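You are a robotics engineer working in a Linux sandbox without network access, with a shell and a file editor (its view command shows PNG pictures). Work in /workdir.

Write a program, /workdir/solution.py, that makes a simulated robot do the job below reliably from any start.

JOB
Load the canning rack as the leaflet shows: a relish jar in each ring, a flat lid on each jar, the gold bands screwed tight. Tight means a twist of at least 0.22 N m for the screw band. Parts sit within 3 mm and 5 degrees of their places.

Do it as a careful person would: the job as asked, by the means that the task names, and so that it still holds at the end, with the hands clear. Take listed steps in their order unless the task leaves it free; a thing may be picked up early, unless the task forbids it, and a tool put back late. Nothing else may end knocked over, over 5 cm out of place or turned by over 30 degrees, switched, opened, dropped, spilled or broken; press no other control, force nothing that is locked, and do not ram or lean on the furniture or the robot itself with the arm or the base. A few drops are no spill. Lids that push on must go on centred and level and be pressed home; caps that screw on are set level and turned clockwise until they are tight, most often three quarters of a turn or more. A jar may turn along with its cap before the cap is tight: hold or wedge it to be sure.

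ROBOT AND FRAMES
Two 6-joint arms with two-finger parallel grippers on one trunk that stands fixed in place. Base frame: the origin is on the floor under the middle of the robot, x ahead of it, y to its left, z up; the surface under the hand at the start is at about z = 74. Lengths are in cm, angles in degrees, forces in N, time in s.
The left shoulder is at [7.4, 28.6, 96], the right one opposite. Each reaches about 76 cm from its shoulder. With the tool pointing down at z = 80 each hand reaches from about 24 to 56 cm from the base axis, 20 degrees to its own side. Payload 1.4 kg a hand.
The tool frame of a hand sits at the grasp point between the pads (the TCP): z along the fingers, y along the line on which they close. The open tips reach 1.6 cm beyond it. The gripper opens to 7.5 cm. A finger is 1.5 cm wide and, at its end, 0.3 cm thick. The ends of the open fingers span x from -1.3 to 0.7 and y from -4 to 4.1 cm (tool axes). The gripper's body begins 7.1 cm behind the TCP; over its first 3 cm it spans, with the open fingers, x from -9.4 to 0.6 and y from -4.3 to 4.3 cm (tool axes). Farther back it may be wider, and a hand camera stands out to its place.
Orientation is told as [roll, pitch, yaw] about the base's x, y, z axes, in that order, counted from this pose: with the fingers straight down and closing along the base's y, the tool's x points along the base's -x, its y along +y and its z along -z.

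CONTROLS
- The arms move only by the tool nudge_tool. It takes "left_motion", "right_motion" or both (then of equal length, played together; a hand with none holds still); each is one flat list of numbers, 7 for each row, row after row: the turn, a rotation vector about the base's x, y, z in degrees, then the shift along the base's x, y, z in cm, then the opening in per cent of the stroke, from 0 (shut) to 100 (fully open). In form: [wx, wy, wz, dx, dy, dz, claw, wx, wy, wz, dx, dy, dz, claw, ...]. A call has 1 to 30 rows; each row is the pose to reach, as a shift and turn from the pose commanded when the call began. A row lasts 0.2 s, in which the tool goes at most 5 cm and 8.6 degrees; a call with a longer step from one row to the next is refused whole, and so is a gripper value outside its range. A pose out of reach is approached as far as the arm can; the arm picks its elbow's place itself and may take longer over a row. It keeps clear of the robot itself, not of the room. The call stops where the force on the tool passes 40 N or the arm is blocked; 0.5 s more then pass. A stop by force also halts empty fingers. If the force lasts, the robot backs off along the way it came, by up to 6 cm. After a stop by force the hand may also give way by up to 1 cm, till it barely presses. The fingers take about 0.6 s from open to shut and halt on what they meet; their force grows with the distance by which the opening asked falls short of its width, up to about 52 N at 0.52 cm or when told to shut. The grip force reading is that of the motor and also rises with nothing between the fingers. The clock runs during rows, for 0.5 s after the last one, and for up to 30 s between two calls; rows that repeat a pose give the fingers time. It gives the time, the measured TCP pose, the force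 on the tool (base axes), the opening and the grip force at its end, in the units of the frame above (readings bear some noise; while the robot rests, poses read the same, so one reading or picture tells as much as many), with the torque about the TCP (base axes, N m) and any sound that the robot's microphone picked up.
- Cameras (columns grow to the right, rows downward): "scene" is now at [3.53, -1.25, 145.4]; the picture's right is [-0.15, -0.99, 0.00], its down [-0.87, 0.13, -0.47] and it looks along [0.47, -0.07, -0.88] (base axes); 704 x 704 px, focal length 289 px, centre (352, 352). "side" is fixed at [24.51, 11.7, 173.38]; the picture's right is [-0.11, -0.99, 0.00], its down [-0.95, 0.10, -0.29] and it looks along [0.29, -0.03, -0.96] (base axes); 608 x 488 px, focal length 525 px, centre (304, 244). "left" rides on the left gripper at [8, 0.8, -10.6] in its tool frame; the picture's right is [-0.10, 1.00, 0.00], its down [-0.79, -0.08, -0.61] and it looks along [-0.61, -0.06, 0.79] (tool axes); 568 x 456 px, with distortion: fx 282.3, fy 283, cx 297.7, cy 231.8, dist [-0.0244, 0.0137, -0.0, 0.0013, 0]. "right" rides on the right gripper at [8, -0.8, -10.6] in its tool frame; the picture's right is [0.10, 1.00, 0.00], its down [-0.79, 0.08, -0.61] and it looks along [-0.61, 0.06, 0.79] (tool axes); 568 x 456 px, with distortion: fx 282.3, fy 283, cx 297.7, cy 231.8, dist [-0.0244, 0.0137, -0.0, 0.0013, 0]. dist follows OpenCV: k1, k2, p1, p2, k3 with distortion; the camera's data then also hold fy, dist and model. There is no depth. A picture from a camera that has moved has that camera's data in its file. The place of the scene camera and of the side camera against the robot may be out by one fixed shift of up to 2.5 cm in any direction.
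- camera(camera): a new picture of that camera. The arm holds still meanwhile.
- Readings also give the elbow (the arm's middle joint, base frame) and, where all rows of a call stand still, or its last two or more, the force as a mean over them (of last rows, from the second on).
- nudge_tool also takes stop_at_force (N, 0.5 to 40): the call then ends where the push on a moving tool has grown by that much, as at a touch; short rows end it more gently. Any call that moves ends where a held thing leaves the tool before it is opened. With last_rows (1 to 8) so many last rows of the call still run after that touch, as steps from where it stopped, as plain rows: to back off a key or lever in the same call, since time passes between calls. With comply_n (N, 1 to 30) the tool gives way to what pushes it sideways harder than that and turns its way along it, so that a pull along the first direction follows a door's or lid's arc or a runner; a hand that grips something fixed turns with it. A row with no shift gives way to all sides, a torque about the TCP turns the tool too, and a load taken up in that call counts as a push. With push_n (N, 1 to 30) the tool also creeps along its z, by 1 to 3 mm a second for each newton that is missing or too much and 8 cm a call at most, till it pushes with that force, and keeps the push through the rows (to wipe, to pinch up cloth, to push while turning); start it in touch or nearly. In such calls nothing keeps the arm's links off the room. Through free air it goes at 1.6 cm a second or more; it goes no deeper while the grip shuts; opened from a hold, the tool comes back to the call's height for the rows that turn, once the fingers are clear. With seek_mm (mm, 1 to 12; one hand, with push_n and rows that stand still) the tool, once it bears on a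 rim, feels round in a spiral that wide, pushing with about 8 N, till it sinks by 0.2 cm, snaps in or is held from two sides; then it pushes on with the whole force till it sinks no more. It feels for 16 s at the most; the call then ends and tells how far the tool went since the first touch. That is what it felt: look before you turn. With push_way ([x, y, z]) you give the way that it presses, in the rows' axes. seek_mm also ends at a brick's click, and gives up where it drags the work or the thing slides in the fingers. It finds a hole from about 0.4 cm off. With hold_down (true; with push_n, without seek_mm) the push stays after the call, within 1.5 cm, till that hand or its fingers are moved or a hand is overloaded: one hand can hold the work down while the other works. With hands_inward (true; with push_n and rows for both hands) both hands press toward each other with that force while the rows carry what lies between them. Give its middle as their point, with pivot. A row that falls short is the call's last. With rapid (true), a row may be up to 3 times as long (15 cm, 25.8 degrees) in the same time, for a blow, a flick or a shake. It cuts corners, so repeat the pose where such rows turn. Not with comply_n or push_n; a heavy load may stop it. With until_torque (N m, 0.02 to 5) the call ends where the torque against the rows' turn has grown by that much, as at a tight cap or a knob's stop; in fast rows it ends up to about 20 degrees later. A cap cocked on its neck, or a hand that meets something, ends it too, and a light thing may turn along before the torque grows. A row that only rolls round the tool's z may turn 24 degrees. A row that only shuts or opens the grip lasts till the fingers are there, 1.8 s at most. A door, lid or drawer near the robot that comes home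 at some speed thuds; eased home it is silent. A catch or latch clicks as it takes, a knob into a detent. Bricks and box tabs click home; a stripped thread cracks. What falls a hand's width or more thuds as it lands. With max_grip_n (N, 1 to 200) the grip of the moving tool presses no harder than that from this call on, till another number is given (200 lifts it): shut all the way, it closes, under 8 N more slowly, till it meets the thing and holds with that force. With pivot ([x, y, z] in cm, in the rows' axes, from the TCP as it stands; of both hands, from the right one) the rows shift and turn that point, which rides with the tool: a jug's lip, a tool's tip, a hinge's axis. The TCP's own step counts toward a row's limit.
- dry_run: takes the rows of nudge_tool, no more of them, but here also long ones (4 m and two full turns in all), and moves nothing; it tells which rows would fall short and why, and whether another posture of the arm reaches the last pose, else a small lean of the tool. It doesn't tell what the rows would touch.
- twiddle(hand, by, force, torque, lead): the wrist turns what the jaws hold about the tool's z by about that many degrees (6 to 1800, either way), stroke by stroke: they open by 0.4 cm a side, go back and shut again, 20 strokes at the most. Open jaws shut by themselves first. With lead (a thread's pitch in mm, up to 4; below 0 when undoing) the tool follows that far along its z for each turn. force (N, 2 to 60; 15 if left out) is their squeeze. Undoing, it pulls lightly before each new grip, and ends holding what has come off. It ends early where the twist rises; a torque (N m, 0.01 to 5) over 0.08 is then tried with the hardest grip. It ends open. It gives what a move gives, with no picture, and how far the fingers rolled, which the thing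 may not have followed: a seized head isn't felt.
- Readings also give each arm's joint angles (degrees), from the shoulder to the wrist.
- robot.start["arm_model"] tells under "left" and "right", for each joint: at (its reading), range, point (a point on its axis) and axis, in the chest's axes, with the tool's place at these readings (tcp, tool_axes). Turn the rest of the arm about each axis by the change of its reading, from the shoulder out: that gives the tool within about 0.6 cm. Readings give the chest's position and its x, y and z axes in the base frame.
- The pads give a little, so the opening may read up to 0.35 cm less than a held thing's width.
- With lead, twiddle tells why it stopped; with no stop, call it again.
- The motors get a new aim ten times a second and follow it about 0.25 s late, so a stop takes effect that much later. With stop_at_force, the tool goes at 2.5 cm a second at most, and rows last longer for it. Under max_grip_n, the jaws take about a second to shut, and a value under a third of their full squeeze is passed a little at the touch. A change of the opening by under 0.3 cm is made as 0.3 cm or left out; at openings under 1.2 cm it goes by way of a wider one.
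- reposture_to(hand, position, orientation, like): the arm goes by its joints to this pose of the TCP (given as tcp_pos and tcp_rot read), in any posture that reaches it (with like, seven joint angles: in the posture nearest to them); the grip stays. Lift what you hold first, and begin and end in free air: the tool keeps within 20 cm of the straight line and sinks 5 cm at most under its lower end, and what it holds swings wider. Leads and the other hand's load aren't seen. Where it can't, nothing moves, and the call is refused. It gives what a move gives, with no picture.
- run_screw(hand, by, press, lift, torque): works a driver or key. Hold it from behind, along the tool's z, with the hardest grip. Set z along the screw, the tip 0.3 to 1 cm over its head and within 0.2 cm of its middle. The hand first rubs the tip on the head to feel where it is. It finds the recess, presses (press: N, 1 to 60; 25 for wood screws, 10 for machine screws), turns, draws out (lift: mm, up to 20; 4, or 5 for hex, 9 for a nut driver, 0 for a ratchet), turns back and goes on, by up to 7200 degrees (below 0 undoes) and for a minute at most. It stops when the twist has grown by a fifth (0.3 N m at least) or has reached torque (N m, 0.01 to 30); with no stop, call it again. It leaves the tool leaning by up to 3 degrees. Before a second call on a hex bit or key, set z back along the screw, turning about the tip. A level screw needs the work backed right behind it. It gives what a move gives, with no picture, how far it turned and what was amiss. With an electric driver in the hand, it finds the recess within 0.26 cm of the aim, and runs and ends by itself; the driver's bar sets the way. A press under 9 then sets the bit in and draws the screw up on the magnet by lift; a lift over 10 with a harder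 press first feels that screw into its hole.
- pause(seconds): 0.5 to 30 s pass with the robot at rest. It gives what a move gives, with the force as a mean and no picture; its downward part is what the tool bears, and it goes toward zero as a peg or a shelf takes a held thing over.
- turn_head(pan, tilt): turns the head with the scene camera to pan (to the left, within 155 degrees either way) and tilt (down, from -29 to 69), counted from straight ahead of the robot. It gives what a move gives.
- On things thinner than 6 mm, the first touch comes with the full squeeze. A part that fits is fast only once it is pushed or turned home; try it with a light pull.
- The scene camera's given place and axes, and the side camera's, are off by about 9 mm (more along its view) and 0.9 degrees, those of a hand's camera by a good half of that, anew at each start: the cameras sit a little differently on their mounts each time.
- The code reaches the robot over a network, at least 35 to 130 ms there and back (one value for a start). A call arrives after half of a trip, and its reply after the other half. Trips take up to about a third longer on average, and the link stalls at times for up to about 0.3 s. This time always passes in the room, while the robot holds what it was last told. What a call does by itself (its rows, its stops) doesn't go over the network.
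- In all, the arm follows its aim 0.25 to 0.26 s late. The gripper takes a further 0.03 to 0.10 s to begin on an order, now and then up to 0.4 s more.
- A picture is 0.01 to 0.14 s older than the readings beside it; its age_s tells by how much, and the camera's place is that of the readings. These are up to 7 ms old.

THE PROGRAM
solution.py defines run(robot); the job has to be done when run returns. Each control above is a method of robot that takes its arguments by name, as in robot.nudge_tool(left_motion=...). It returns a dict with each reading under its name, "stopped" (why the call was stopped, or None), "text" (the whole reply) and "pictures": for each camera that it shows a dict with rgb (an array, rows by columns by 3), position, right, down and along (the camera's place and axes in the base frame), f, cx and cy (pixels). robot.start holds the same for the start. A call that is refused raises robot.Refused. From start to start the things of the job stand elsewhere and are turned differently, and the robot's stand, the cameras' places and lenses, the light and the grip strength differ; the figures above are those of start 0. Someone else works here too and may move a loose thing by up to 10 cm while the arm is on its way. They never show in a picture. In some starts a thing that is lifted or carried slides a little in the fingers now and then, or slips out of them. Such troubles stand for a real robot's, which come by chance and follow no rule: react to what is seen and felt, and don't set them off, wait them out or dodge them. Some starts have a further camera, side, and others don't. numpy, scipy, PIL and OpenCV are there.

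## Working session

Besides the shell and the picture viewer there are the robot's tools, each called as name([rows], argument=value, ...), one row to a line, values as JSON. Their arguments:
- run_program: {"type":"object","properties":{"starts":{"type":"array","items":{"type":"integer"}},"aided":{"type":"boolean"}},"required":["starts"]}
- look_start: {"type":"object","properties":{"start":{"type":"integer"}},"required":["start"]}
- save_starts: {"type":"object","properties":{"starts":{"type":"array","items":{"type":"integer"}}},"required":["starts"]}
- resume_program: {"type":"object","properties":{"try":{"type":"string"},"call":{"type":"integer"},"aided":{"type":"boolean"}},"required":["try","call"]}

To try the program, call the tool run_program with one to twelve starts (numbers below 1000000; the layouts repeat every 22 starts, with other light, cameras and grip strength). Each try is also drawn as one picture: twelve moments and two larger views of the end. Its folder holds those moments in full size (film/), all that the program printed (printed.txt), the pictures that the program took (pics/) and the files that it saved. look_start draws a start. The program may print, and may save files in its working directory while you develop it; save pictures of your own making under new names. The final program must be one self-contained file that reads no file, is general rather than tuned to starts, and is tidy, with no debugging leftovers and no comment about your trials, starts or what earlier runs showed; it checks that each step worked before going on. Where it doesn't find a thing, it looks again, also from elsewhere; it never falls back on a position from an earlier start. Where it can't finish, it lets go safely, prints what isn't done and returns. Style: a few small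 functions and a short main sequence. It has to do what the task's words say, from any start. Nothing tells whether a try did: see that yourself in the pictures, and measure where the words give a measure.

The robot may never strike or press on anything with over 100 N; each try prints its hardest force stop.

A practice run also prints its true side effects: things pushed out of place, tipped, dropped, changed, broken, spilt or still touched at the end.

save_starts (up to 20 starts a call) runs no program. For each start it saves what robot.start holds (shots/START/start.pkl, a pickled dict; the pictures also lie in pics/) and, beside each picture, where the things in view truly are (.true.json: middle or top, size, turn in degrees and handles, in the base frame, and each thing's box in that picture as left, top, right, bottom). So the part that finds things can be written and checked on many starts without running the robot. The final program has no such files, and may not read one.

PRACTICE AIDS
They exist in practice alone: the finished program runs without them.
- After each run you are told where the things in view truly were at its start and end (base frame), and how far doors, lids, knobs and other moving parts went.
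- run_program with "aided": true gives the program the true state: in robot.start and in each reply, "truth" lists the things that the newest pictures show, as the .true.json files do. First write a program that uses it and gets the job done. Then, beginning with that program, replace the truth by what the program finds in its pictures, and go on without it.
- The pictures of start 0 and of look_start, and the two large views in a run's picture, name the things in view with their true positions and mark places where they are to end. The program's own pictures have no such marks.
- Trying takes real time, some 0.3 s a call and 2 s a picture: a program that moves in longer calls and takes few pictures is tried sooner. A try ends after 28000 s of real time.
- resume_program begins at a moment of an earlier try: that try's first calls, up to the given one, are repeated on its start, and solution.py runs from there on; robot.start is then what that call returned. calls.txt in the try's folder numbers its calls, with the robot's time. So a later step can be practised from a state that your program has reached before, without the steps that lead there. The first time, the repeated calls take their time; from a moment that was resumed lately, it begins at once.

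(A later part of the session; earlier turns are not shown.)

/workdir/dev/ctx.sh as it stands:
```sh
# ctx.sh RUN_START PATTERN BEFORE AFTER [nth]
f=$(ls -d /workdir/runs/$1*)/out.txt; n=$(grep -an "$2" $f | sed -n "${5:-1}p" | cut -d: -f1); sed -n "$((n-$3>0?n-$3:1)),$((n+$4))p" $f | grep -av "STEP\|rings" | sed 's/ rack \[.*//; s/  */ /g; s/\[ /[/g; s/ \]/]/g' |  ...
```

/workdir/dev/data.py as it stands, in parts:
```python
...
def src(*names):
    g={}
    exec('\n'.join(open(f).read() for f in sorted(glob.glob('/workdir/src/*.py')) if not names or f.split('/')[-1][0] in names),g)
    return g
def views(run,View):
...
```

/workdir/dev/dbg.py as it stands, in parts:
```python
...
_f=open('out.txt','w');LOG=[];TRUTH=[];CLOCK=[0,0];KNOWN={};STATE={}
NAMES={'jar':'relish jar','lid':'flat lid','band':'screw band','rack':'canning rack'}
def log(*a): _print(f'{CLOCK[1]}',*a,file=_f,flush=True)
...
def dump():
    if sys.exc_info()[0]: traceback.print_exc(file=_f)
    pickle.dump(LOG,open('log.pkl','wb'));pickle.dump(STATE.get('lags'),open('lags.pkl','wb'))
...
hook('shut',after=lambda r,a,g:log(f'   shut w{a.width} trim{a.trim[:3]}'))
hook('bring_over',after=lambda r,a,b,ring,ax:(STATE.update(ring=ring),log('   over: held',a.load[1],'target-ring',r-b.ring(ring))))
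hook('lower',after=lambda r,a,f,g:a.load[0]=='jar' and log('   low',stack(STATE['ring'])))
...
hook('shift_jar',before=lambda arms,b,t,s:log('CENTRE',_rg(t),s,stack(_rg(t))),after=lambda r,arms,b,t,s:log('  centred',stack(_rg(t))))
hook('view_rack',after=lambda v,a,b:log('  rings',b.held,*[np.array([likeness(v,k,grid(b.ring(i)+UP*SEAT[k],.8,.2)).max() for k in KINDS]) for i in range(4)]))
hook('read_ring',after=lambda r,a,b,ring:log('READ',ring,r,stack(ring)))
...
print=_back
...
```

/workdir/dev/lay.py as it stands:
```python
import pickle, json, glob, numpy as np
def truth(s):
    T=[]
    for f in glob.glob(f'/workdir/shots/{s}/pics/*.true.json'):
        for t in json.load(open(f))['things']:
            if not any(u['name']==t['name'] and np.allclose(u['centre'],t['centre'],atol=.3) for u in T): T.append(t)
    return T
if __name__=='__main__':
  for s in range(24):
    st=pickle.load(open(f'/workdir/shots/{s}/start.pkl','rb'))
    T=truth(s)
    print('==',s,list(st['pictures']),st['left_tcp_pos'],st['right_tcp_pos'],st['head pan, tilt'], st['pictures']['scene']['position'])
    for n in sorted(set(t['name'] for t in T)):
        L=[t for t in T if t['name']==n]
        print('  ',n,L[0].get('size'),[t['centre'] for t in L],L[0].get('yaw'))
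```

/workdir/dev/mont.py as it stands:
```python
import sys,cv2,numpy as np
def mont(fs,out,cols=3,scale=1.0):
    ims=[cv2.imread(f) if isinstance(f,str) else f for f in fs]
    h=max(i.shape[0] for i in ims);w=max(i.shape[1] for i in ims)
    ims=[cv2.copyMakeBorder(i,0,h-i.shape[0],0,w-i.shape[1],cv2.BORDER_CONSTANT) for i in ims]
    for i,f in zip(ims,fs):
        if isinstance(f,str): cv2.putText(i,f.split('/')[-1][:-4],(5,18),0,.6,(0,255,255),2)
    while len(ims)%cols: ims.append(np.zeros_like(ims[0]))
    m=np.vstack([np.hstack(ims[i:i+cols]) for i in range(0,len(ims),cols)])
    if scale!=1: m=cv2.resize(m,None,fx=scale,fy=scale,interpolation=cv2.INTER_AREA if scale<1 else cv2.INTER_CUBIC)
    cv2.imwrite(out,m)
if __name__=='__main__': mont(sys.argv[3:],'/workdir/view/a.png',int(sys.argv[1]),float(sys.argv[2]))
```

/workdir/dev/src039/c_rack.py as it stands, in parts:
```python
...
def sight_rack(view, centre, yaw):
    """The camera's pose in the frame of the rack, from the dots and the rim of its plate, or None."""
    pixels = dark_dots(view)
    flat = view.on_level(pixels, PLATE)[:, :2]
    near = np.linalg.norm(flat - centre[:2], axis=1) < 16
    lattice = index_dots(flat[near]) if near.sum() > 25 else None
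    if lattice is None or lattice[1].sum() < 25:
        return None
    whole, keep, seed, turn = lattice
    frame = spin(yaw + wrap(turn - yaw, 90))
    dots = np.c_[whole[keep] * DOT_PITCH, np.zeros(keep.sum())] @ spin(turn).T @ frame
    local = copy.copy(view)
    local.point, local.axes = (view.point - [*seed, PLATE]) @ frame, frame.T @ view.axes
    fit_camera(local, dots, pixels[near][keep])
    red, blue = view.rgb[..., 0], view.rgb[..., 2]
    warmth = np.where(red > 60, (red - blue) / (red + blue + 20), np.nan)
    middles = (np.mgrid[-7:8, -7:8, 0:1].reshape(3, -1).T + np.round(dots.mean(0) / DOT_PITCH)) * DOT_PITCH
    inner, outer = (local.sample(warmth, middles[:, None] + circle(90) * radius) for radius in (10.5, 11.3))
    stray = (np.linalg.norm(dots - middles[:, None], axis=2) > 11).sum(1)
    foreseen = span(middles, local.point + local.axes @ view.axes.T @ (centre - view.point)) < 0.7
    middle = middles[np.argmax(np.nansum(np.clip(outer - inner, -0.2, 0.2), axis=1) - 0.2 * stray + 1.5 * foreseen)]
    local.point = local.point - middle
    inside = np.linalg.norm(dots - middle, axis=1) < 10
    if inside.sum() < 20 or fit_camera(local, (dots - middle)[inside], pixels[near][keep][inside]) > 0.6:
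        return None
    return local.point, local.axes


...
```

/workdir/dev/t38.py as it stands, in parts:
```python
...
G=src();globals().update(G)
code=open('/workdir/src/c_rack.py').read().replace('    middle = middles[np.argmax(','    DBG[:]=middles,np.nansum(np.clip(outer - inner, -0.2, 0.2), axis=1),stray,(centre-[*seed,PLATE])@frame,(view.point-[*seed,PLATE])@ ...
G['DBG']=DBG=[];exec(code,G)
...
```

```bash
cd /workdir; cat dev/data.py; cat dev/ov.py; cat dev/mock.py | head -120
```

```text
import sys,pickle,glob,cv2,numpy as np
sys.path.insert(0,'/workdir/dev')
from mont import mont
from lay import truth
np.set_printoptions(precision=2,suppress=True,linewidth=200)
def src(*names):
    g={}
    exec('\n'.join(open(f).read() for f in sorted(glob.glob('/workdir/src/*.py')) if not names or f.split('/')[-1][0] in names),g)
    return g
def views(run,View):
    out=[]
    for l in pickle.load(open(f'/workdir/runs/{run}/log.pkl','rb')):
        if 'view' in l:
            v=View.__new__(View);v.__dict__.update(l['view'])
            if not isinstance(v.rgb,np.ndarray): v.rgb=cv2.imdecode(np.frombuffer(v.rgb,np.uint8),1)
            v.rgb=v.rgb.astype(np.float32);l=dict(l,view=v);out.append(l)
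    return out
from data import *
globals().update(src())
def draw(v,kind,b,half=80,k=2.4,txt='',dots=True):
    u=v.project(b+UP*(4 if kind=='jar' else .5)).astype(int);im=cv2.copyMakeBorder(v.rgb[...,::-1],half,half,half,half,0)[max(u[1],0):u[1]+2*half,max(u[0],0):u[0]+2*half]
    im=cv2.resize(np.clip(im*1.2,0,255).astype(np.uint8),None,fx=k,fy=k,interpolation=cv2.INTER_CUBIC)
    for st in OUTLINES[kind]*dots:
        for p in (astride(v,st,b[None],0)[0][0]-u+half+.5)*k: cv2.circle(im,tuple(p.astype(int)),1,(255,255,0),-1)
    cv2.putText(im,txt,(3,14),0,.5,(0,255,255),1)
    return im
if __name__=='__main__':
    ims=[];full=False
    for a in sys.argv[1:]:
        if a=='full': full=True
        elif '_' in a: L=views(a,View)
        else:
            l=L[int(a)];v=l['view']
            if full or not l['fits']:
                im=np.clip(v.rgb[...,::-1]*1.1,0,255).astype(np.uint8);im=cv2.resize(im,None,fx=.8*568/im.shape[1],fy=.8*568/im.shape[1],interpolation=cv2.INTER_AREA);cv2.putText(im,f"{a} {l['tag']}",(3,14),0,.5,(0,255,255),1);ims.append(im)
            else:
                for f in l['fits']: ims.append(draw(v,f[0],f[4],txt=f"{a} {l['tag']} {f[5]:.2f}"))
    mont(ims,'/workdir/view/a.png',4)
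"""Offline run of the whole program against a kinematic stand-in: mock.py [-v] [-f SEED] STARTS"""
from data import *
import time,traceback,types,faulthandler,os
if os.environ.get("HANG"): faulthandler.dump_traceback_later(int(os.environ["HANG"]),exit=True)
import sim
G=src();globals().update(G)
NAMES=sim.NAMES
args=sys.argv[1:];V='-v' in args;FAULT='-f' in args
class Refused(Exception): pass
class World:
    Refused=Refused
    def __init__(w,s):
        w.start=pickle.load(open(f'/workdir/shots/{s%22}/start.pkl','rb'));w.t=0;w.calls=0;w.rng=np.random.default_rng(s)
        sim.Bench=Bench;sim.View=View;sim.Arm=Arm
        arms,b=sim.setup(s%22);w.parts=[dict(kind=k,foot=f.copy(),ring=None,turn=0,hand=None) for k in KINDS for f in b.loose[k]]
        while sum(p['kind']=='jar' for p in w.parts)<4: w.parts.append(dict(kind='jar',foot=np.array([42.,62,74]),ring=None,turn=0,hand=None))
        w.pegs=list(b.pegs);b.loose={k:[] for k in KINDS};b.pegs=[];w.bench=b;w.true=copy.copy(b);w.true.held=[0]*4
        w.pose={a.name:a.read for a in arms};w.width={n:7.5 for n in SIDE};w.hold={n:None for n in SIDE};w.tw={n:0 for n in SIDE};w.events=[];w.bumps={}
    def foot(w,p): return p['foot'] if p['ring'] is None else w.true.ring(p['ring'])+UP*SEAT[p['kind']]
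    def reply(w,stopped=None,text=''):
        r=dict(stopped=stopped,text=text,time_s=w.t)
        for n,(p,a) in w.pose.items(): r.update({n+'_tcp_pos':list(p),n+'_tcp_rot':Rotation.from_matrix(a@DOWN).as_euler('xyz',degrees=True),n+'_grip_width':w.width[n],n+'_moment':[0,0,w.tw[n]],n+'_wrist_force':[0,0,0]})
        return r
    def drop(w,n):
        p=w.hold[n][0];w.hold[n]=None
        if p=='rack' or p['ring'] is not None: return
        p['hand']=None
        for i in range(4):
            if span(p['foot'],w.true.ring(i))<.6 and w.true.held[i]==KINDS.index(p['kind']): p['ring']=i;w.true.held[i]+=1;return
        if span(p['foot'],w.true.centre)<14: p['foot']=w.true.centre+(p['foot']-w.true.centre)*15/span(p['foot'],w.true.centre)
        p['foot']=p['foot']*[1,1,0]+UP*TABLE
    def bump(w,n,p,a,claw):
        b=w.true;b.loose={k:[q['foot'] for q in w.parts if q['kind']==k and q['ring'] is None and not q['hand']] for k in KINDS};b.pegs=w.pegs
        near=min([w.foot(q) for q in w.parts if not q['hand']],key=lambda f:span(f,p))
        c=b.clearance(p[None],a,max(w.width[n]/.075,5),near if span(near,p)<6 else None)[0]
        if c<-.1 and w.width[n]>3.5:
            k=[f.name for f in traceback.extract_stack()];k='/'.join(x for x in k[k.index('work')+1:-4]) if 'work' in k else 'x';w.bumps[k]=round(min(c,w.bumps.get(k,0)),1)
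    def nudge_tool(w,max_grip_n=None,**k):
        (n,rows),=k.items();n=n.split('_')[0];rows=np.reshape(rows,(-1,7));P,A=w.pose[n];w.calls+=1;w.t+=.7
        assert len(rows)<=30 and np.isfinite(rows).all()
        if not(0<=rows[:,6].min() and rows[:,6].max()<=100): raise Refused('claw')
        for row in rows:
            p,a=P+row[3:6],rot(row[:3])@A;p0,a0=w.pose[n];w.t+=.2
            if np.linalg.norm(p-p0)>5 or np.linalg.norm(rotvec(a@a0.T))>8.6: raise Refused(f'step {p-p0} {rotvec(a@a0.T)}')
            j,slack=inverse(SIDE[n],p,a)
            if slack<-.3 or (abs(j[2:])>LIMITS+12).any(): return w.reply(None,f'out of reach {j} {slack}')
            w.pose[n]=p,a;w.bump(n,p,a,row[6]);w.tw[n]=0
            if w.hold[n]:
                q,rel,h=w.hold[n]
                if q=='rack': w.true.centre=(p+a@rel)*[1,1,0]+UP*PLATE;w.true.yaw+=wrap(heading_of(a)-heading_of(a0))
                elif q['ring'] is None:
                    q['foot']=p+a@rel
                    if FAULT and w.rng.random()<.0015: w.events.append('slip '+q['kind']);w.drop(n);w.width[n]=0;return w.reply('slipped')
                if q!='rack' and q['kind']=='band' and (q['ring'] is not None or q['foot'][2]<PLATE+7.4 and span(q['foot'],w.true.centre)<8):
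                    q['turn']-=wrap(heading_of(a)-heading_of(a0));w.tw[n]=.5*(q['turn']>452 and wrap(heading_of(a)-h)<-5)
            if row[6]==0 and w.width[n]>0 and not w.hold[n]:
                pad=p+a@[0,0,1.1];w.width[n]=0
                for q in sorted(w.parts,key=lambda q:'band lid jar'.index(q['kind'])):
                    f=w.foot(q)
                    if span(f,pad)<1.6 and -.6<pad[2]-f[2]<SIZE[q['kind']][1]+.6:
                        w.hold[n]=q,(f-p)@a,heading_of(a);q['hand']=n if q['ring'] is None else None
                        w.width[n]={'jar':5.3 if pad[2]-f[2]>6.5 else 5.8,'lid':5.05,'band':5.7}[q['kind']];break
                else:
                    if min(span(w.true.handle(e),p) for e in(0,180))<1.5: w.hold[n]='rack',(w.true.centre-p)@a,0;w.width[n]=.3
            elif row[6]>0:
                w.width[n]=row[6]*.075
                if w.hold[n]: w.drop(n)
        if FAULT and w.rng.random()<.01:
            free=[q for q in w.parts if q['ring'] is None and not q['hand'] and q['kind']!='lid']
            if free:
                q=min(free,key=lambda q:span(q['foot'],w.pose[n][0]));f=q['foot']+spin(w.rng.uniform(0,360))@[6,0,0]
                if span(f,w.true.centre)>15 and all(span(f,o['foot'])>8 for o in w.parts if o is not q) and w.true.table[int(f[0]),int(f[1])+75]>4: q['foot']=f;w.events.append('moved '+q['kind'])
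        return w.reply()
def picture(p,a,size,f):
    return View(dict(rgb=np.zeros((*size,1)),position=p,right=a[:,0],down=a[:,1],along=a[:,2],f=f,cx=size[1]/2,cy=size[0]/2))
def install(w):
    def look(arm):
        v=picture(UP,np.eye(3),(456,568),282);v.read=w.pose[arm.name];return arm.locate(v)
    def feet(v,kind): return [w.foot(q) for q in w.parts if q['kind']==kind.replace('body','jar').replace('closed','jar') and v.shows(w.foot(q)+UP*SIZE[q['kind']][1]/2)]
    def fit(v,kind,guess,radius,doubt=.3):
        F=[f for f in feet(v,kind) if span(f,guess)<radius+.3 and abs(f[2]-guess[2])<1]
        return (F[0]+w.rng.normal(0,.02,3),.6) if F else (guess,.05)
    def spot(v,kind,cells,count):
        return [f+w.rng.normal(0,.1,3)*[1,1,0] for f in feet(v,kind) if len(cells) and np.linalg.norm(cells-f,axis=1).min()<.7 and span(f,w.true.centre)>9][:count]
    def prepare(head,arms):
        for arm in arms: arm.move(PARK*[1,arm.side,1],aim(0,10),speed=18)
        w.bench.home=w.bench.centre,w.bench.yaw;return w.bench
    def sight_rack(v,c,yaw):
        if v.shows(grid(w.true.centre,10,1.4)).sum()<25: return None
        R=spin(yaw+wrap(w.true.yaw-yaw,90));return (v.point-w.true.centre)@R,R.T@v.axes
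    Arm.look=look;Arm.lead=lambda s,p,a:(setattr(s,'aimed',(p,a)),(p,a))[1];Head.look=lambda s:picture(np.array([3.5,0,145]),np.array([[0,-1,0],[-.87,0,-.5],[.5,0,-.87]]).T,(704,704),200)
    def say(*a):
        tb=sys.exc_info()[2];w.events.append(' '.join(map(str,a))+(' @'+'/'.join(f.name for f in traceback.extract_tb(tb)[2:]) if tb else ''))
    G.update(uncovered=lambda v,m:not any(q['kind']=='lid' and span(w.foot(q),m)<2 for q in w.parts),wind_up=lambda a:w.tw[a.name]*6,lag=lambda a:-.7 if a.press>0 else max(0,TABLE-w.hold[a.name][0]['foot'][2]) if w.hold[a.name] else 0,fit=fit,spot=spot,prepare=prepare,sight_rack=sight_rack,blank=lambda *a:0,print=say,likeness=lambda v,k,c:np.array([fit(v,k,c.mean(0),.8)[1]]))
    for n in('way_to_slide','free_spot'):
        def g(*a,n=n):
            r=globals()[n](*a);w.events.append('relay' if n=='free_spot' else f'slide{r[0].arm.name[0]}{r[0].pitch}({span(r[2][0].centre,r[2][-1].centre):.0f},{r[2][-1].yaw-r[2][0].yaw:.0f})');return r
        G[n]=g
if __name__=='__main__':
  for s in [int(a) for a in args if a.isdigit()]:
    t0=time.time();w=World(s);install(w)
    try: G['run'](w)
    except Exception: traceback.print_exc(limit=-4)
    ev=[k+f' x{n}'*(n>1) for k,n in [(k,len(list(g))) for k,g in itertools.groupby(w.events)]]
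    print(s,'OK' if w.bench.held==[4]*4 and w.true.held==[3]*4 else 'FAIL',w.bench.held,w.true.held,f'{w.t:.0f}s {w.calls} calls cpu {time.time()-t0:.0f} home {span(w.true.centre,sim.setup(s%22)[1].centre):.0f}',' | '.join(ev),w.bumps,flush=True)
```

```bash
cd /workdir/dev; cat > t69.py <<'E'
from data import *
import re
G=src()
code=open('/workdir/src/c_rack.py').read()
code=code.replace("    local.point = local.point - middle\n","    DBG.update(middles=middles,inner=inner,outer=outer,stray=stray,foreseen=foreseen,middle=middle,n=len(dots),world=lambda m,p=local.point.copy(),a=local.axes.copy():view.point+view.axes@a.T@(m-p))\n    local.point = local.point - middle\n")
G['DBG']=DBG={};exec(code,G);globals().update(G)
out=[]
for run in sys.argv[1:]:
    for d in sorted(glob.glob(f'/workdir/runs/{run}_start*')):
        name=d.split('/')[-1]
        for i,l in enumerate(views(name,View)):
            if l['tag'] not in('bring_over','view_rack') or not l.get('rack'): continue
            T=[t for t in l['truth'] if t['name']=='canning rack']
            if not T: continue
            DBG.clear();r=sight_rack(l['view'],*l['rack'][:2])
            if not DBG: out.append(dict(name=name,i=i,tag=l['tag'],load=l['load'] and l['load'][0],ok=False));continue
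            W=np.array([DBG['world'](m) for m in DBG['middles']])
            out.append(dict(name=name,i=i,tag=l['tag'],load=l['load'] and l['load'][0],ok=bool(r),W=W,true=np.array(T[0]['centre']),prior=l['rack'][0],**{k:v for k,v in DBG.items() if k!='world'}))
pickle.dump(out,open('sights.pkl','wb'));print(len(out))
E
ls ../runs | cut -c1-3 | uniq -c | tail -8; time python3 t69.py 039 040 041 042
```

```text
      1 035
     12 036
      8 037
      1 038
      8 039
      1 040
      1 041
      8 042Traceback (most recent call last):
  File "/workdir/dev/t69.py", line 11, in <module>
    for i,l in enumerate(views(name,View)):
                         ~~~~~^^^^^^^^^^^
  File "/workdir/dev/data.py", line 12, in views
    for l in pickle.load(open(f'/workdir/runs/{run}/log.pkl','rb')):
                         ~~~~^^^^^^^^^^^^^^^^^^^^^^^^^^^^^^^^^^^^^
FileNotFoundError: [Errno 2] No such file or directory: '/workdir/runs/040_start59/log.pkl'

real	0m11.509s
user	0m10.701s
sys	0m0.898s
```

```bash
cd /workdir/dev; time python3 t69.py 036 037 039 042; cat > t70.py <<'E'
from data import *
S=pickle.load(open('sights.pkl','rb'))
import collections
print(collections.Counter((s['tag'],s['load'],s['ok']) for s in S))
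def score(s,mode):
    d=s['outer']-s['inner']
    if mode==0: return np.nansum(np.clip(d,-.2,.2),1)-.2*s['stray']
    white=np.nanpercentile(s['inner'],10)
    if mode==1: return np.nansum(np.clip(d,-.2,.2)*(s['inner']<white+.08),1)-.2*s['stray']
for mode in(0,1):
  rows=[]
  for s in S:
    if 'W' not in s: continue
    sc=score(s,mode);err=np.linalg.norm((s['W']-s['true'])[:,:2],axis=1);pe=np.linalg.norm((s['W']-s['prior'])[:,:2],axis=1)
    moved=np.linalg.norm((s['true']-s['prior'])[:2])
    f=np.argmin(pe);b=np.argmax(sc)
    if b!=f or moved>2.2: rows.append((s['name'],s['i'],s['tag'],s['load'],s['ok'],s['n'],f'best {sc[b]:.1f} err{err[b]:.1f} | foreseen {sc[f]:.1f} pe{pe[f]:.1f} err{err[f]:.1f} jump {pe[b]:.1f} moved {moved:.1f}'))
  print('mode',mode,len(rows))
  for r in rows: print(*r)
E
python3 t70.py | cut -c1-170 | head -120
```

```text
786
Counter({('view_rack', None, True): 382, ('bring_over', 'jar', True): 144, ('bring_over', 'lid', True): 111, ('bring_over', 'band', True): 76, ('bring_over', 'band', Fals
mode 0 98
036_start44 31 bring_over lid True 26 best 2.7 err6.8 | foreseen 1.9 pe0.2 err0.6 jump 7.2 moved 0.8
036_start44 60 bring_over band True 32 best 3.2 err8.3 | foreseen 1.8 pe0.6 err0.3 jump 8.6 moved 0.8
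036_start44 79 bring_over band True 33 best 2.4 err7.4 | foreseen 1.6 pe0.1 err0.6 jump 7.7 moved 0.7
036_start48 41 bring_over lid True 48 best 2.4 err1.7 | foreseen 1.8 pe0.1 err0.7 jump 1.4 moved 0.6
036_start48 65 bring_over band True 31 best 2.9 err7.4 | foreseen 1.9 pe0.3 err0.8 jump 7.3 moved 0.5
036_start48 75 bring_over band True 33 best 3.9 err3.9 | foreseen 2.8 pe0.5 err0.4 jump 4.4 moved 0.8
036_start49 28 view_rack None True 83 best 6.9 err1.6 | foreseen 0.1 pe0.6 err3.0 jump 0.8 moved 2.4
036_start49 84 bring_over band True 29 best 3.8 err7.3 | foreseen 3.0 pe0.5 err1.6 jump 6.0 moved 1.3
036_start51 17 bring_over jar True 102 best 10.9 err2.3 | foreseen 10.9 pe0.1 err2.3 jump 0.1 moved 2.3
036_start51 22 bring_over jar True 83 best 5.5 err2.4 | foreseen 5.5 pe0.1 err2.4 jump 0.1 moved 2.3
036_start51 25 bring_over jar True 74 best 4.3 err2.3 | foreseen 4.3 pe0.2 err2.3 jump 0.2 moved 2.4
036_start51 28 bring_over jar True 31 best 2.4 err4.1 | foreseen 2.3 pe0.0 err2.3 jump 2.0 moved 2.3
036_start51 31 bring_over lid True 59 best 8.2 err2.3 | foreseen 8.2 pe0.1 err2.3 jump 0.1 moved 2.3
036_start51 38 bring_over lid True 44 best 4.5 err2.3 | foreseen 4.5 pe0.1 err2.3 jump 0.1 moved 2.3
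036_start51 45 bring_over lid True 44 best 3.0 err2.2 | foreseen 3.0 pe0.1 err2.2 jump 0.1 moved 2.2
036_start51 53 bring_over lid True 68 best 7.9 err2.3 | foreseen 7.9 pe0.1 err2.3 jump 0.1 moved 2.2
036_start51 59 bring_over band True 46 best 3.8 err2.3 | foreseen 3.8 pe0.0 err2.3 jump 0.0 moved 2.3
036_start51 64 bring_over band True 61 best 7.2 err2.3 | foreseen 7.2 pe0.1 err2.3 jump 0.1 moved 2.3
036_start51 73 view_rack None True 69 best 6.5 err2.3 | foreseen 6.5 pe0.2 err2.3 jump 0.2 moved 2.3
036_start51 78 bring_over band True 41 best 2.8 err2.3 | foreseen 2.1 pe0.0 err2.3 jump 1.4 moved 2.3
036_start51 86 bring_over band True 27 best 5.1 err2.5 | foreseen 5.1 pe0.4 err2.5 jump 0.4 moved 2.3
036_start51 89 view_rack None True 59 best 6.5 err2.3 | foreseen 6.5 pe0.4 err2.3 jump 0.4 moved 2.6
036_start51 90 view_rack None True 67 best 5.7 err2.1 | foreseen 5.7 pe0.4 err2.1 jump 0.4 moved 2.5
036_start51 95 view_rack None True 65 best 5.9 err2.2 | foreseen 5.9 pe0.1 err2.2 jump 0.1 moved 2.2
036_start51 96 view_rack None True 65 best 6.2 err2.2 | foreseen 6.2 pe0.1 err2.2 jump 0.1 moved 2.3
036_start51 97 view_rack None True 67 best 6.1 err2.2 | foreseen 6.1 pe0.0 err2.2 jump 0.0 moved 2.2
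036_start51 101 view_rack None True 56 best 6.0 err2.3 | foreseen 6.0 pe0.1 err2.3 jump 0.1 moved 2.3
036_start51 105 view_rack None True 67 best 5.8 err2.2 | foreseen 5.8 pe0.0 err2.2 jump 0.0 moved 2.2
036_start51 108 view_rack None True 67 best 6.2 err2.2 | foreseen 6.2 pe0.4 err2.2 jump 0.4 moved 2.3
036_start51 111 view_rack None True 68 best 5.8 err2.2 | foreseen 5.8 pe0.0 err2.2 jump 0.0 moved 2.2
036_start52 43 bring_over lid True 51 best 2.3 err1.7 | foreseen 1.9 pe0.3 err0.4 jump 1.7 moved 0.3
036_start52 72 bring_over band True 39 best 4.6 err1.9 | foreseen 4.1 pe0.3 err0.5 jump 1.7 moved 0.3
036_start52 91 view_rack None True 61 best 4.7 err0.3 | foreseen 1.2 pe0.6 err1.5 jump 0.8 moved 0.9
036_start54 41 bring_over lid True 39 best 2.6 err5.6 | foreseen 1.4 pe0.2 err0.2 jump 5.8 moved 0.2
036_start54 68 bring_over band True 34 best 2.5 err5.3 | foreseen 2.5 pe0.4 err0.6 jump 5.0 moved 0.3
036_start54 126 view_rack None True 67 best 9.8 err0.2 | foreseen 0.2 pe0.7 err1.3 jump 0.7 moved 0.6
037_start44 18 view_rack None True 130 best 13.0 err0.7 | foreseen 3.8 pe0.7 err1.7 jump 0.7 moved 1.2
037_start44 24 bring_over jar True 92 best 3.6 err1.1 | foreseen -5.0 pe0.3 err5.2 jump 5.9 moved 4.9
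037_start44 25 view_rack None True 146 best 12.5 err0.7 | foreseen -8.0 pe0.7 err4.4 jump 5.5 moved 4.9
037_start45 52 bring_over band True 56 best 3.0 err1.8 | foreseen 2.9 pe0.2 err1.0 jump 1.5 moved 0.9
037_start46 45 bring_over lid True 37 best 3.0 err5.5 | foreseen 2.8 pe0.1 err0.6 jump 5.7 moved 0.7
037_start48 42 bring_over lid False 28 best 3.0 err2.9 | foreseen 2.5 pe0.6 err1.3 jump 3.1 moved 0.7
037_start49 28 view_rack None True 81 best 8.0 err1.6 | foreseen 1.8 pe0.7 err2.9 jump 0.8 moved 2.3
037_start49 73 bring_over band True 38 best 3.9 err3.9 | foreseen 3.2 pe0.3 err1.6 jump 4.2 moved 1.5
037_start51 17 bring_over jar True 108 best 7.2 err2.4 | foreseen 7.2 pe0.1 err2.4 jump 0.1 moved 2.3
037_start51 22 bring_over jar True 105 best 6.3 err2.4 | foreseen 6.3 pe0.0 err2.4 jump 0.0 moved 2.4
037_start51 25 bring_over jar True 53 best 2.9 err2.4 | foreseen 2.9 pe0.1 err2.4 jump 0.1 moved 2.4
037_start51 28 bring_over jar True 75 best 5.8 err2.5 | foreseen 5.8 pe0.1 err2.5 jump 0.1 moved 2.4
037_start51 31 bring_over lid True 44 best 4.5 err2.3 | foreseen 4.5 pe0.2 err2.3 jump 0.2 moved 2.5
037_start51 36 bring_over lid True 60 best 8.2 err2.4 | foreseen 8.2 pe0.0 err2.4 jump 0.0 moved 2.3
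037_start51 42 bring_over lid True 43 best 2.9 err2.2 | foreseen 2.9 pe0.1 err2.2 jump 0.1 moved 2.4
037_start51 47 bring_over lid True 70 best 7.2 err2.3 | foreseen 7.2 pe0.1 err2.3 jump 0.1 moved 2.2
037_start51 52 bring_over band True 48 best 4.1 err2.3 | foreseen 4.1 pe0.0 err2.3 jump 0.0 moved 2.3
037_start51 67 bring_over band True 55 best 6.8 err2.4 | foreseen 6.8 pe0.1 err2.4 jump 0.1 moved 2.3
037_start51 78 bring_over band True 66 best 8.8 err2.3 | foreseen -3.4 pe0.4 err3.8 jump 1.9 moved 3.9
037_start51 81 view_rack None True 66 best 6.0 err2.2 | foreseen 6.0 pe0.2 err2.2 jump 0.2 moved 2.3
037_start51 82 view_rack None True 64 best 5.2 err2.2 | foreseen 5.2 pe0.3 err2.2 jump 0.3 moved 2.5
037_start51 83 view_rack None True 68 best 6.1 err2.3 | foreseen 6.1 pe0.2 err2.3 jump 0.2 moved 2.2
037_start51 85 view_rack None True 37 best 7.1 err2.2 | foreseen 7.1 pe0.1 err2.2 jump 0.1 moved 2.3
037_start51 89 view_rack None True 64 best 5.8 err2.3 | foreseen 5.8 pe0.3 err2.3 jump 0.3 moved 2.5
037_start51 90 view_rack None True 64 best 6.8 err2.3 | foreseen 6.8 pe0.0 err2.3 jump 0.0 moved 2.3
037_start51 96 view_rack None True 68 best 5.7 err2.2 | foreseen 5.7 pe0.4 err2.2 jump 0.4 moved 2.6
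037_start51 97 view_rack None True 35 best 7.6 err2.2 | foreseen 7.6 pe0.1 err2.2 jump 0.1 moved 2.2
037_start51 100 view_rack None True 64 best 6.3 err2.3 | foreseen 6.3 pe0.1 err2.3 jump 0.1 moved 2.2
037_start51 101 view_rack None True 37 best 6.8 err2.2 | foreseen 6.8 pe0.1 err2.2 jump 0.1 moved 2.3
037_start51 105 view_rack None True 55 best 4.4 err2.1 | foreseen 4.4 pe0.3 err2.1 jump 0.3 moved 2.2
037_start51 111 view_rack None True 65 best 4.5 err2.4 | foreseen 4.5 pe0.1 err2.4 jump 0.1 moved 2.3
037_start51 116 view_rack None True 59 best 5.0 err2.3 | foreseen 5.0 pe0.1 err2.3 jump 0.1 moved 2.4
037_start52 42 bring_over lid True 51 best 2.6 err1.7 | foreseen 2.5 pe0.3 err0.4 jump 1.7 moved 0.3
037_start57 24 bring_over jar True 65 best 4.3 err2.2 | foreseen 4.2 pe0.0 err1.2 jump 1.4 moved 1.2
037_start57 73 bring_over band True 38 best 4.4 err4.0 | foreseen 4.1 pe0.2 err1.1 jump 4.4 moved 1.0
039_start58 67 bring_over band True 32 best 2.6 err7.2 | foreseen 2.2 pe0.5 err1.4 jump 6.2 moved 1.0
039_start58 107 view_rack None True 76 best 4.2 err1.1 | foreseen -0.7 pe0.5 err0.3 jump 1.8 moved 0.7
039_start58 109 view_rack None True 72 best 4.3 err1.1 | foreseen -0.8 pe0.7 err0.3 jump 1.9 moved 0.9
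039_start58 111 view_rack None True 72 best 3.8 err1.1 | foreseen -1.1 pe0.9 err0.3 jump 2.1 moved 1.0
039_start58 113 view_rack None True 71 best 4.7 err1.1 | foreseen -0.9 pe0.8 err0.3 jump 2.0 moved 0.9
039_start58 115 view_rack None True 76 best 3.6 err1.1 | foreseen -0.4 pe0.9 err0.4 jump 2.2 moved 1.2
039_start58 117 view_rack None True 71 best 3.4 err1.1 | foreseen -0.4 pe0.9 err0.3 jump 2.1 moved 1.1
039_start61 78 bring_over band True 50 best 4.2 err3.1 | foreseen 3.9 pe0.3 err0.3 jump 2.9 moved 0.3
039_start62 55 bring_over band True 43 best 2.7 err4.7 | foreseen 2.4 pe0.3 err0.6 jump 4.7 moved 0.5
039_start63 27 bring_over lid True 30 best 3.2 err10.4 | foreseen 2.4 pe0.2 err1.6 jump 8.9 moved 1.5
039_start64 74 bring_over band False 30 best 2.4 err1.2 | foreseen 1.6 pe0.7 err0.2 jump 1.5 moved 0.8
039_start64 134 bring_over band True 46 best 4.2 err2.0 | foreseen 3.7 pe0.1 err0.6 jump 1.4 moved 0.6
042_start44 59 bring_over band True 32 best 3.4 err7.8 | foreseen 1.6 pe0.1 err0.5 jump 7.8 moved 0.6
042_start44 60 view_rack None True 64 best 7.2 err0.7 | foreseen -2.7 pe0.5 err7.4 jump 8.0 moved 7.5
042_start44 70 bring_over band True 32 best 2.9 err7.7 | foreseen 1.2 pe0.6 err0.3 jump 8.0 moved 0.7
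042_start44 71 view_rack None True 61 best 6.5 err0.8 | foreseen -2.0 pe0.7 err7.8 jump 8.0 moved 7.7
042_start44 88 bring_over band True 27 best 3.2 err8.9 | foreseen 1.3 pe0.4 err0.4 jump 9.3 moved 0.7
042_start44 89 view_rack None True 55 best 6.8 err0.7 | foreseen -3.1 pe0.7 err10.5 jump 11.5 moved 11.0
042_start44 98 bring_over band True 36 best 2.8 err7.6 | foreseen 2.6 pe0.2 err0.6 jump 8.1 moved 0.7
042_start44 133 bring_over band True 41 best 3.6 err0.9 | foreseen 2.9 pe0.3 err0.6 jump 1.6 moved 0.7
042_start44 152 bring_over band True 40 best 3.5 err0.9 | foreseen 3.1 pe0.3 err0.6 jump 1.6 moved 0.7
042_start56 47 bring_over lid True 40 best 3.1 err4.9 | foreseen 3.0 pe0.3 err0.9 jump 4.5 moved 0.6
042_start56 75 bring_over band True 47 best 3.8 err2.2 | foreseen 2.8 pe0.0 err0.9 jump 1.4 moved 0.9
042_start58 57 bring_over lid True 25 best 1.7 err8.3 | foreseen 1.6 pe0.7 err1.8 jump 7.7 moved 1.1
042_start58 58 view_rack None True 72 best 2.7 err1.3 | foreseen -1.0 pe0.2 err7.2 jump 6.3 moved 7.2
042_start63 34 view_rack None True 66 best 9.4 err1.4 | foreseen 2.4 pe0.3 err2.7 jump 1.1 moved 2.4
042_start65 52 bring_over band True 69 best 5.1 err1.8 | foreseen 5.0 pe0.0 err0.4 jump 1.4 moved 0.3
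mode 1 71
036_start44 79 bring_over band True 33 best 1.2 err2.6 | foreseen 1.1 pe0.1 err0.6 jump 3.2 moved 0.7
036_start48 75 bring_over band True 33 best 2.8 err4.2 | foreseen 2.3 pe0.5 err0.4 jump 4.9 moved 0.8
036_start49 28 view_rack None True 83 best 6.5 err1.6 | foreseen -0.1 pe0.6 err3.0 jump 0.8 moved 2.4
036_start49 84 bring_over band True 29 best 2.5 err7.2 | foreseen 2.1 pe0.5 err1.6 jump 5.9 moved 1.3
036_start51 17 bring_over jar True 102 best 10.9 err2.3 | foreseen 10.9 pe0.1 err2.3 jump 0.1 moved 2.3
036_start51 22 bring_over jar True 83 best 5.4 err2.4 | foreseen 5.4 pe0.1 err2.4 jump 0.1 moved 2.3
036_start51 25 bring_over jar True 74 best 3.6 err2.3 | foreseen 3.6 pe0.2 err2.3 jump 0.2 moved 2.4
036_start51 28 bring_over jar True 31 best 2.1 err2.3 | foreseen 2.1 pe0.0 err2.3 jump 0.0 moved 2.3
036_start51 31 bring_over lid True 59 best 8.2 err2.3 | foreseen 8.2 pe0.1 err2.3 jump 0.1 moved 2.3
036_start51 38 bring_over lid True 44 best 3.7 err2.3 | foreseen 3.7 pe0.1 err2.3 jump 0.1 moved 2.3
036_start51 45 bring_over lid True 44 best 2.8 err2.2 | foreseen 2.8 pe0.1 err2.2 jump 0.1 moved 2.2
036_start51 53 bring_over lid True 68 best 7.5 err2.3 | foreseen 7.5 pe0.1 err2.3 jump 0.1 moved 2.2
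036_start51 59 bring_over band True 46 best 3.6 err2.3 | foreseen 3.6 pe0.0 err2.3 jump 0.0 moved 2.3
036_start51 64 bring_over band True 61 best 6.3 err2.3 | foreseen 6.3 pe0.1 err2.3 jump 0.1 moved 2.3
036_start51 73 view_rack None True 69 best 5.2 err2.3 | foreseen 5.2 pe0.2 err2.3 jump 0.2 moved 2.3
036_start51 78 bring_over band True 41 best 2.7 err2.3 | foreseen 2.7 pe0.0 err2.3 jump 0.0 moved 2.3
036_start51 86 bring_over band True 27 best 3.6 err2.5 | foreseen 3.6 pe0.4 err2.5 jump 0.4 moved 2.3
036_start51 89 view_rack None True 59 best 5.4 err2.3 | foreseen 5.4 pe0.4 err2.3 jump 0.4 moved 2.6
036_start51 90 view_rack None True 67 best 5.0 err2.1 | foreseen 5.0 pe0.4 err2.1 jump 0.4 moved 2.5
real	0m40.276s
user	0m38.637s
sys	0m1.813s
```

```bash
cd /workdir/dev; cat > t70.py <<'E'
from data import *
S=[s for s in pickle.load(open('sights.pkl','rb')) if 'W' in s]
def score(s,mode):
    d=s['outer']-s['inner']
    if mode==0: return np.nansum(np.clip(d,-.2,.2),1)-.2*s['stray']
    white=np.nanpercentile(s['inner'],10)
    if mode==1: return np.nansum(np.clip(d,-.2,.2)*(s['inner']<white+.08),1)-.2*s['stray']
off={}
for s in S:
    if s['load'] in(None,'jar'): off.setdefault(s['name'],[]).append(s['W'][np.argmax(score(s,0))]-s['true'])
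off={k:np.median(v,0) for k,v in off.items()}
for mode in(0,1):
 for bonus in (1.5,2.5,3.5):
  rows=[]
  for s in S:
    if s['name'] not in off: continue
    sc=score(s,mode);err=np.linalg.norm((s['W']-s['true']-off[s['name']])[:,:2],axis=1);pe=np.linalg.norm((s['W']-s['prior'])[:,:2],axis=1)
    b=np.argmax(sc+bonus*np.clip((1.3-pe)/.6,0,1))
    if err[b]>err.min()+.5: rows.append(f"{s['name'][1:3]}/{s['name'][9:]}#{s['i']}{(s['load'] or 'v')[0]} e{err[b]:.1f}")
  print('mode',mode,bonus,len(rows),*rows)
E
python3 t70.py | cut -c1-400
```

```text
mode 0 1.5 3 42/44#59b e8.2 42/44#70b e8.0 42/44#88b e9.3
mode 0 2.5 0
mode 0 3.5 0
mode 1 1.5 0
mode 1 2.5 0
mode 1 3.5 0
```

```bash
cd /workdir; sh dev/ctx.sh 042_start63 "holds the right" 14 14 | cut -c1-170; echo; sh dev/ctx.sh 042_start56 "TROUBLE the jar is not where" 5 7 | cut -c1-170;  echo; sh dev/ctx.sh 042_start56 "no hand can get" 3 12 | cut -c1-170
```

```text
105 fit#28 body moved [-0. 0.07 -0.13] s0.45 err [0.56 1.57 -0.12] t0
110 fit#29 lid moved [-0.05 -0.1 0.05] s0.68 err [0.47 1.59 -0.14] t1
110 fit#29 body moved [-0.05 0.13 -0.11] s0.45 err [0.51 1.69 -0.1] t0
115 fit#30 lid moved [-0.06 -0.12 0.06] s0.66 err [0.41 1.65 -0.16] t1
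115 fit#30 body moved [0. 0.05 -0.17] s0.44 err [0.42 1.74 -0.16] t0
120 fit#31 lid moved [-0.05 -0.1 0.05] s0.68 err [0.4 1.74 -0.18] t1
120 fit#31 body moved [-0.02 0.06 -0.19] s0.45 err [0.4 1.81 -0.18] t0
125 fit#32 lid moved [-0.05 -0.09 0.05] s0.69 err [0.36 1.65 -0.19] t1
125 fit#32 body moved [-0.05 0. -0.19] s0.46 err [0.35 1.71 -0.19] t0
125 lined jar [0.24 -0.08 0.] y-5 t0 lid [0.3 0.3 0.9] y-175 t1
127 lag [-1.22 -0.31 -2.18] None {'speed': 6, 'rest': 3}
128 fit#33 body moved [-0.1 0.09 -0.03] s0.38 err [0.55 1.6 -0.22] t0
128 fit#33 lid moved [1.22 1.18 0.01] s0.51 err [1.07 2.38 -0.3] t8
130 lag [-0.67 -0.54 -1.45] None {'speed': 18}
133 TROUBLE something holds the right hand back @ ['work', 'load_next', 'seat_lid', 'centre_lid', 'approach', 'settle']
137 !! None right hand out of reach, approached as far as the arm can: row 1 (row 1: the arm can't take that pose from this posture; short by 2.1 cm a
138 lag [-0.71 -0.03 -2.56] None {'speed': 18, 'rest': 2}
140 sight#34 True err [0.35 1.3 -0.01] 2.4
142 READ 3 (2, None) jar [-0.24 -0.03 0.] y1 t0 lid [0. 0. -0.] y-174 t0
145 fit#36 body moved [0.02 0.03 -0.03] s0.50 err [0.62 1.64 -0.04] t0
145 fit#36 lid moved [-0.04 -0.12 -0.01] s0.71 err [0.58 1.52 -0.05] t0
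145 relish 0.04
147 note#37 l(25,-22)1.7 l(33,-18)1.7 l(21,-15)1.5 b(41,-24)1.8 b(39,-37)1.9 b(40,11)1.7 b(48,-42)2.0 [0, 3, 4]
147 RECOVERED [1, 1, 1, 2]
147 NEXT lid [32.62 -17.54 76.21] l p25 h-81 c4.8 ring 0
150 note#38 l(26,-23)1.1 l(33,-19)1.1 l(21,-16)0.9 b(42,-25)1.4 [0, 3, 4]
150 plan l p30 h-91 c5.2 -> l p30 h31 c4.7

29 note#12 j(80,14)1.0 j(59,22)0.6 j(54,31)0.6 j(61,35)0.4 l(32,-8)1.5 l(27,-2)1.5 l(26,-14)1.7 l(21,-8)1.8 b(40,-15)1.6 b(31,-26)1.9 b(52,-20)1.6 b(5
29 NEXT jar [58.89 21.7 74.] l p20 h-9 c0.0 ring 3
32 note#13 j(53,23)0.9 [4, 4, 4]
34 note#14 j(53,23)0.9 [4, 4, 4]
34 TROUBLE the jar is not where it was @ ['work', 'load_next', 'find_again']
41 sight#15 True err [-0.31 0.59 -0.03] 0.8
43 note#16 j(80,14)0.9 j(54,22)0.7 j(54,31)0.5 j(61,35)0.3 l(32,-8)1.5 l(27,-2)1.5 l(26,-14)1.7 l(21,-8)1.8 b(39,-15)1.6 b(31,-26)1.8 b(52,-20)1.6 b(5
43 RECOVERED [0, 0, 0, 0]
43 NEXT jar [53.85 22.45 74.] l p20 h-49 c0.5 ring 2
46 note#17 j(53,23)0.9 [4, 4, 4]

199 relish 0.03
199 SEATED jar [0.02 -0.19 0.] y34 t0 lid [0.1 0.2 0.1] y1 t3
199 TROUBLE no hand can get at a lid @ ['work', 'load_next', 'next_move']
206 sight#51 True err [-0.29 0.55 -0.08] 0.8
208 note#52 l(21,-8)1.8 b(39,-15)1.6 b(31,-26)1.8 b(52,-20)1.6 b(56,-31)2.0 [0, 1, 4]
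208 RECOVERED [2, 1, 2, 2]
208 NEXT lid [20.82 -8.17 76.2] l p8 h1 c8.0 ring 1
211 note#53 l(20,-9)0.4 [0, 1, 4]
211 plan l p0 h-1 c7.5 -> l p0 h50 c6.3
216 shut w5.0 trim[0.06 0.08 -0.03]
219 sight#55 True err [-0.28 0.73 -0.1] 1.1
219 fit#55 jar moved [0.04 -0.09 -0.01] s0.51 err [-0.09 0.69 -0.1] t0
219 over: held [0.05 -0.03 1.32] target-ring [0.04 -0.09 7.65]
```

```bash
cd /workdir; sh dev/ctx.sh 042_start58 "TROUBLE the jar is not where" 5 7 | cut -c1-170; echo;  sh dev/ctx.sh 042_start59 "TROUBLE the lid is not where" 5 7 | cut -c1-170; echo; sh dev/ctx.sh 042_start65 "does not go over" 34 0 | cut -c1-150
```

```text
80 SEATED jar [0.18 0.08 0.] y23 t0
80 NEXT jar [34.19 -4.16 74.] l p20 h-50 c0.0 ring 0
83 note#22 l(30,-17)1.3 l(38,-16)1.3 b(36,-4)1.3 b(49,-11)1.4 [1, 4, 4]
85 note#23 l(30,-17)1.4 l(38,-19)3.3 b(36,-4)1.4 b(49,-11)1.5 [1, 4, 4]
85 TROUBLE the jar is not where it was @ ['work', 'load_next', 'find_again']
92 sight#24 True err [1.24 0.19 -0.05] -0.2
94 note#25 j(38,34)1.1 l(31,-26)1.3 l(40,-24)1.2 l(38,-16)1.2 l(30,-17)1.4 b(49,-11)0.8 b(60,-30)0.8 b(50,-23)0.9 [1, 4, 4]
94 RECOVERED [0, 1, 1, 1]
94 NEXT jar [37.68 34.48 74.] l p20 h8 c0.0 ring 0
97 note#26 j(38,34)1.0 [1, 4, 4]

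175 SEATED jar [-0.16 0.1 0.] y168 t0 lid [0. 0. -0.] y-88 t0
175 NEXT lid [49.35 -28.03 76.21] r p20 h-7 c4.2 ring 3
178 note#38 b(47,-40)1.1 b(51,-28)1.2 [0, 3, 4]
180 note#39 b(51,-28)1.2 [0, 3, 4]
180 TROUBLE the lid is not where it was @ ['work', 'load_next', 'find_again']
187 sight#40 True err [0.52 -0.85 -0.01] -0.3
189 note#41 l(29,-16)0.8 l(23,-22)1.0 l(28,-29)1.0 b(35,-38)0.5 b(40,-30)0.5 b(47,-39)0.5 [0, 3, 4]
189 RECOVERED [1, 1, 2, 1]
189 NEXT lid [28.99 -16.33 76.21] l p20 h-64 c4.1 ring 3
192 note#42 l(22,-22)0.8 l(28,-29)0.9 l(29,-17)0.9 [0, 3, 4]

341 felt lag-0.04 r0.54 p2.0 jar [0.13 -0.03 0.] y-71 t0 lid [0.1 -0.1 -0.] y58 t1 band [0.2 -0.3 1.2] y115 t0
341 line_up lag-0.04
344 fit#75 band moved [-0.02 0.01 0.] s0.77 err [-0.27 0.41 -0.02] t0
344 fit#75 body moved [0.02 0.12 0.13] s0.54 err [-0.21 0.31 0.09] t0
346 fit#76 band moved [-0.05 0.05 -0.] s0.79 err [-0.29 0.48 -0.02] t0
346 fit#76 body moved [-0.01 -0. 0.05] s0.52 err [-0.22 0.31 0.02] t0
346 lined jar [0.13 -0.03 0.] y-71 t0 lid [0. -0.1 -0.] y58 t0 band [0.2 -0.2 1.9] y116 t0
348 felt lag-0.05 r0.06 p2.0 jar [0.13 -0.03 0.] y-71 t0 lid [-0.1 -0.1 -0.] y59 t0 band [0.2 -0.3 1.3] y116 t0
349 felt lag0.01 r0.18 p2.0 jar [0.13 -0.03 0.] y-71 t0 lid [-0.1 -0.1 -0.] y59 t0 band [0.2 -0.5 1.3] y116 t1
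350 felt lag-0.03 r0.3 p2.0 jar [0.13 -0.03 0.] y-71 t0 lid [0. 0. -0.] y59 t0 band [0.3 -0.5 1.3] y116 t1
351 felt lag-0.05 r0.42 p2.0 jar [0.13 -0.03 0.] y-71 t0 lid [0. 0. -0.] y57 t0 band [0.3 -0.4 1.3] y116 t0
352 felt lag-0.05 r0.54 p2.0 jar [0.13 -0.03 0.] y-71 t0 lid [0. 0. -0.] y56 t0 band [0.3 -0.4 1.3] y116 t0
352 line_up lag-0.05
356 fit#77 band moved [0. 0. -0.] s0.79 err [-0.33 0.46 -0.] t0
356 fit#77 body moved [-0.02 -0. 0.08] s0.51 err [-0.24 0.31 0.05] t0
358 fit#78 band moved [0. -0. 0.] s0.78 err [-0.33 0.46 0.05] t0
358 fit#78 body moved [0. -0. 0.11] s0.51 err [-0.24 0.31 0.07] t0
358 lined jar [0.13 -0.03 0.] y-71 t0 lid [0. 0. -0.] y55 t0 band [0.2 -0.2 1.8] y116 t0
360 felt lag-0.12 r0.06 p2.0 jar [0.13 -0.03 0.] y-71 t0 lid [-0.1 -0.1 -0.] y55 t0 band [0.1 -0.4 1.2] y116 t0
361 felt lag-0.10 r0.18 p2.0 jar [0.13 -0.03 0.] y-71 t0 lid [-0.1 -0.1 -0.] y55 t0 band [0. -0.4 1.3] y116 t0
362 felt lag-0.09 r0.3 p2.0 jar [0.03 -0.13 0.] y-71 t0 lid [0. 0. -0.] y56 t0 band [0.1 -0.4 1.3] y116 t1
363 felt lag-0.09 r0.42 p2.0 jar [0.13 -0.03 0.] y-71 t0 lid [0. 0. -0.] y57 t0 band [0.2 -0.5 1.3] y116 t0
364 felt lag-0.23 r0.54 p2.0 jar [0.13 -0.03 0.] y-71 t0 lid [0.2 -0.4 0.1] y56 t4 band [0.2 -0.3 1.1] y116 t0
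364 line_up lag-0.23
369 fit#79 band moved [0.04 -0.03 0.] s0.77 err [-0.22 0.46 -0.01] t0
369 fit#79 body moved [0.1 0.03 0.2] s0.52 err [-0.14 0.33 0.04] t0
371 fit#80 band moved [0.04 -0.04 0.] s0.79 err [-0.24 0.42 -0.02] t0
371 fit#80 body moved [0.03 -0.01 0.17] s0.52 err [-0.12 0.32 0.01] t0
371 lined jar [0.13 -0.03 0.] y-71 t0 lid [0.1 -0.4 0.1] y55 t4 band [0.1 -0.2 1.8] y116 t0
373 felt lag0.14 r0.06 p2.0 jar [0.13 -0.03 0.] y-71 t0 lid [0.1 -0.4 0.2] y55 t0 band [0.2 -0.1 1.5] y116 t0
374 felt lag0.14 r0.18 p2.0 jar [0.13 -0.03 0.] y-71 t0 lid [0.1 -0.5 0.2] y55 t0 band [0.2 -0.2 1.4] y116 t0
375 felt lag0.10 r0.3 p2.0 jar [0.13 -0.03 0.] y-71 t0 lid [0.1 -0.6 0.2] y55 t0 band [0.2 -0.3 1.4] y115 t0
376 felt lag0.11 r0.42 p2.0 jar [0.13 -0.03 0.] y-71 t0 lid [0.1 -0.7 0.2] y56 t0 band [0.2 -0.4 1.4] y116 t0
377 felt lag-0.13 r0.54 p2.0 jar [0.23 -0.13 0.] y-70 t0 lid [0.1 -0.5 0.1] y55 t6 band [0.1 -0.4 1.2] y115 t1
377 TROUBLE the band does not go over the neck of its jar @ ['work', 'load_next', 'seat_band', 'start_band']
```

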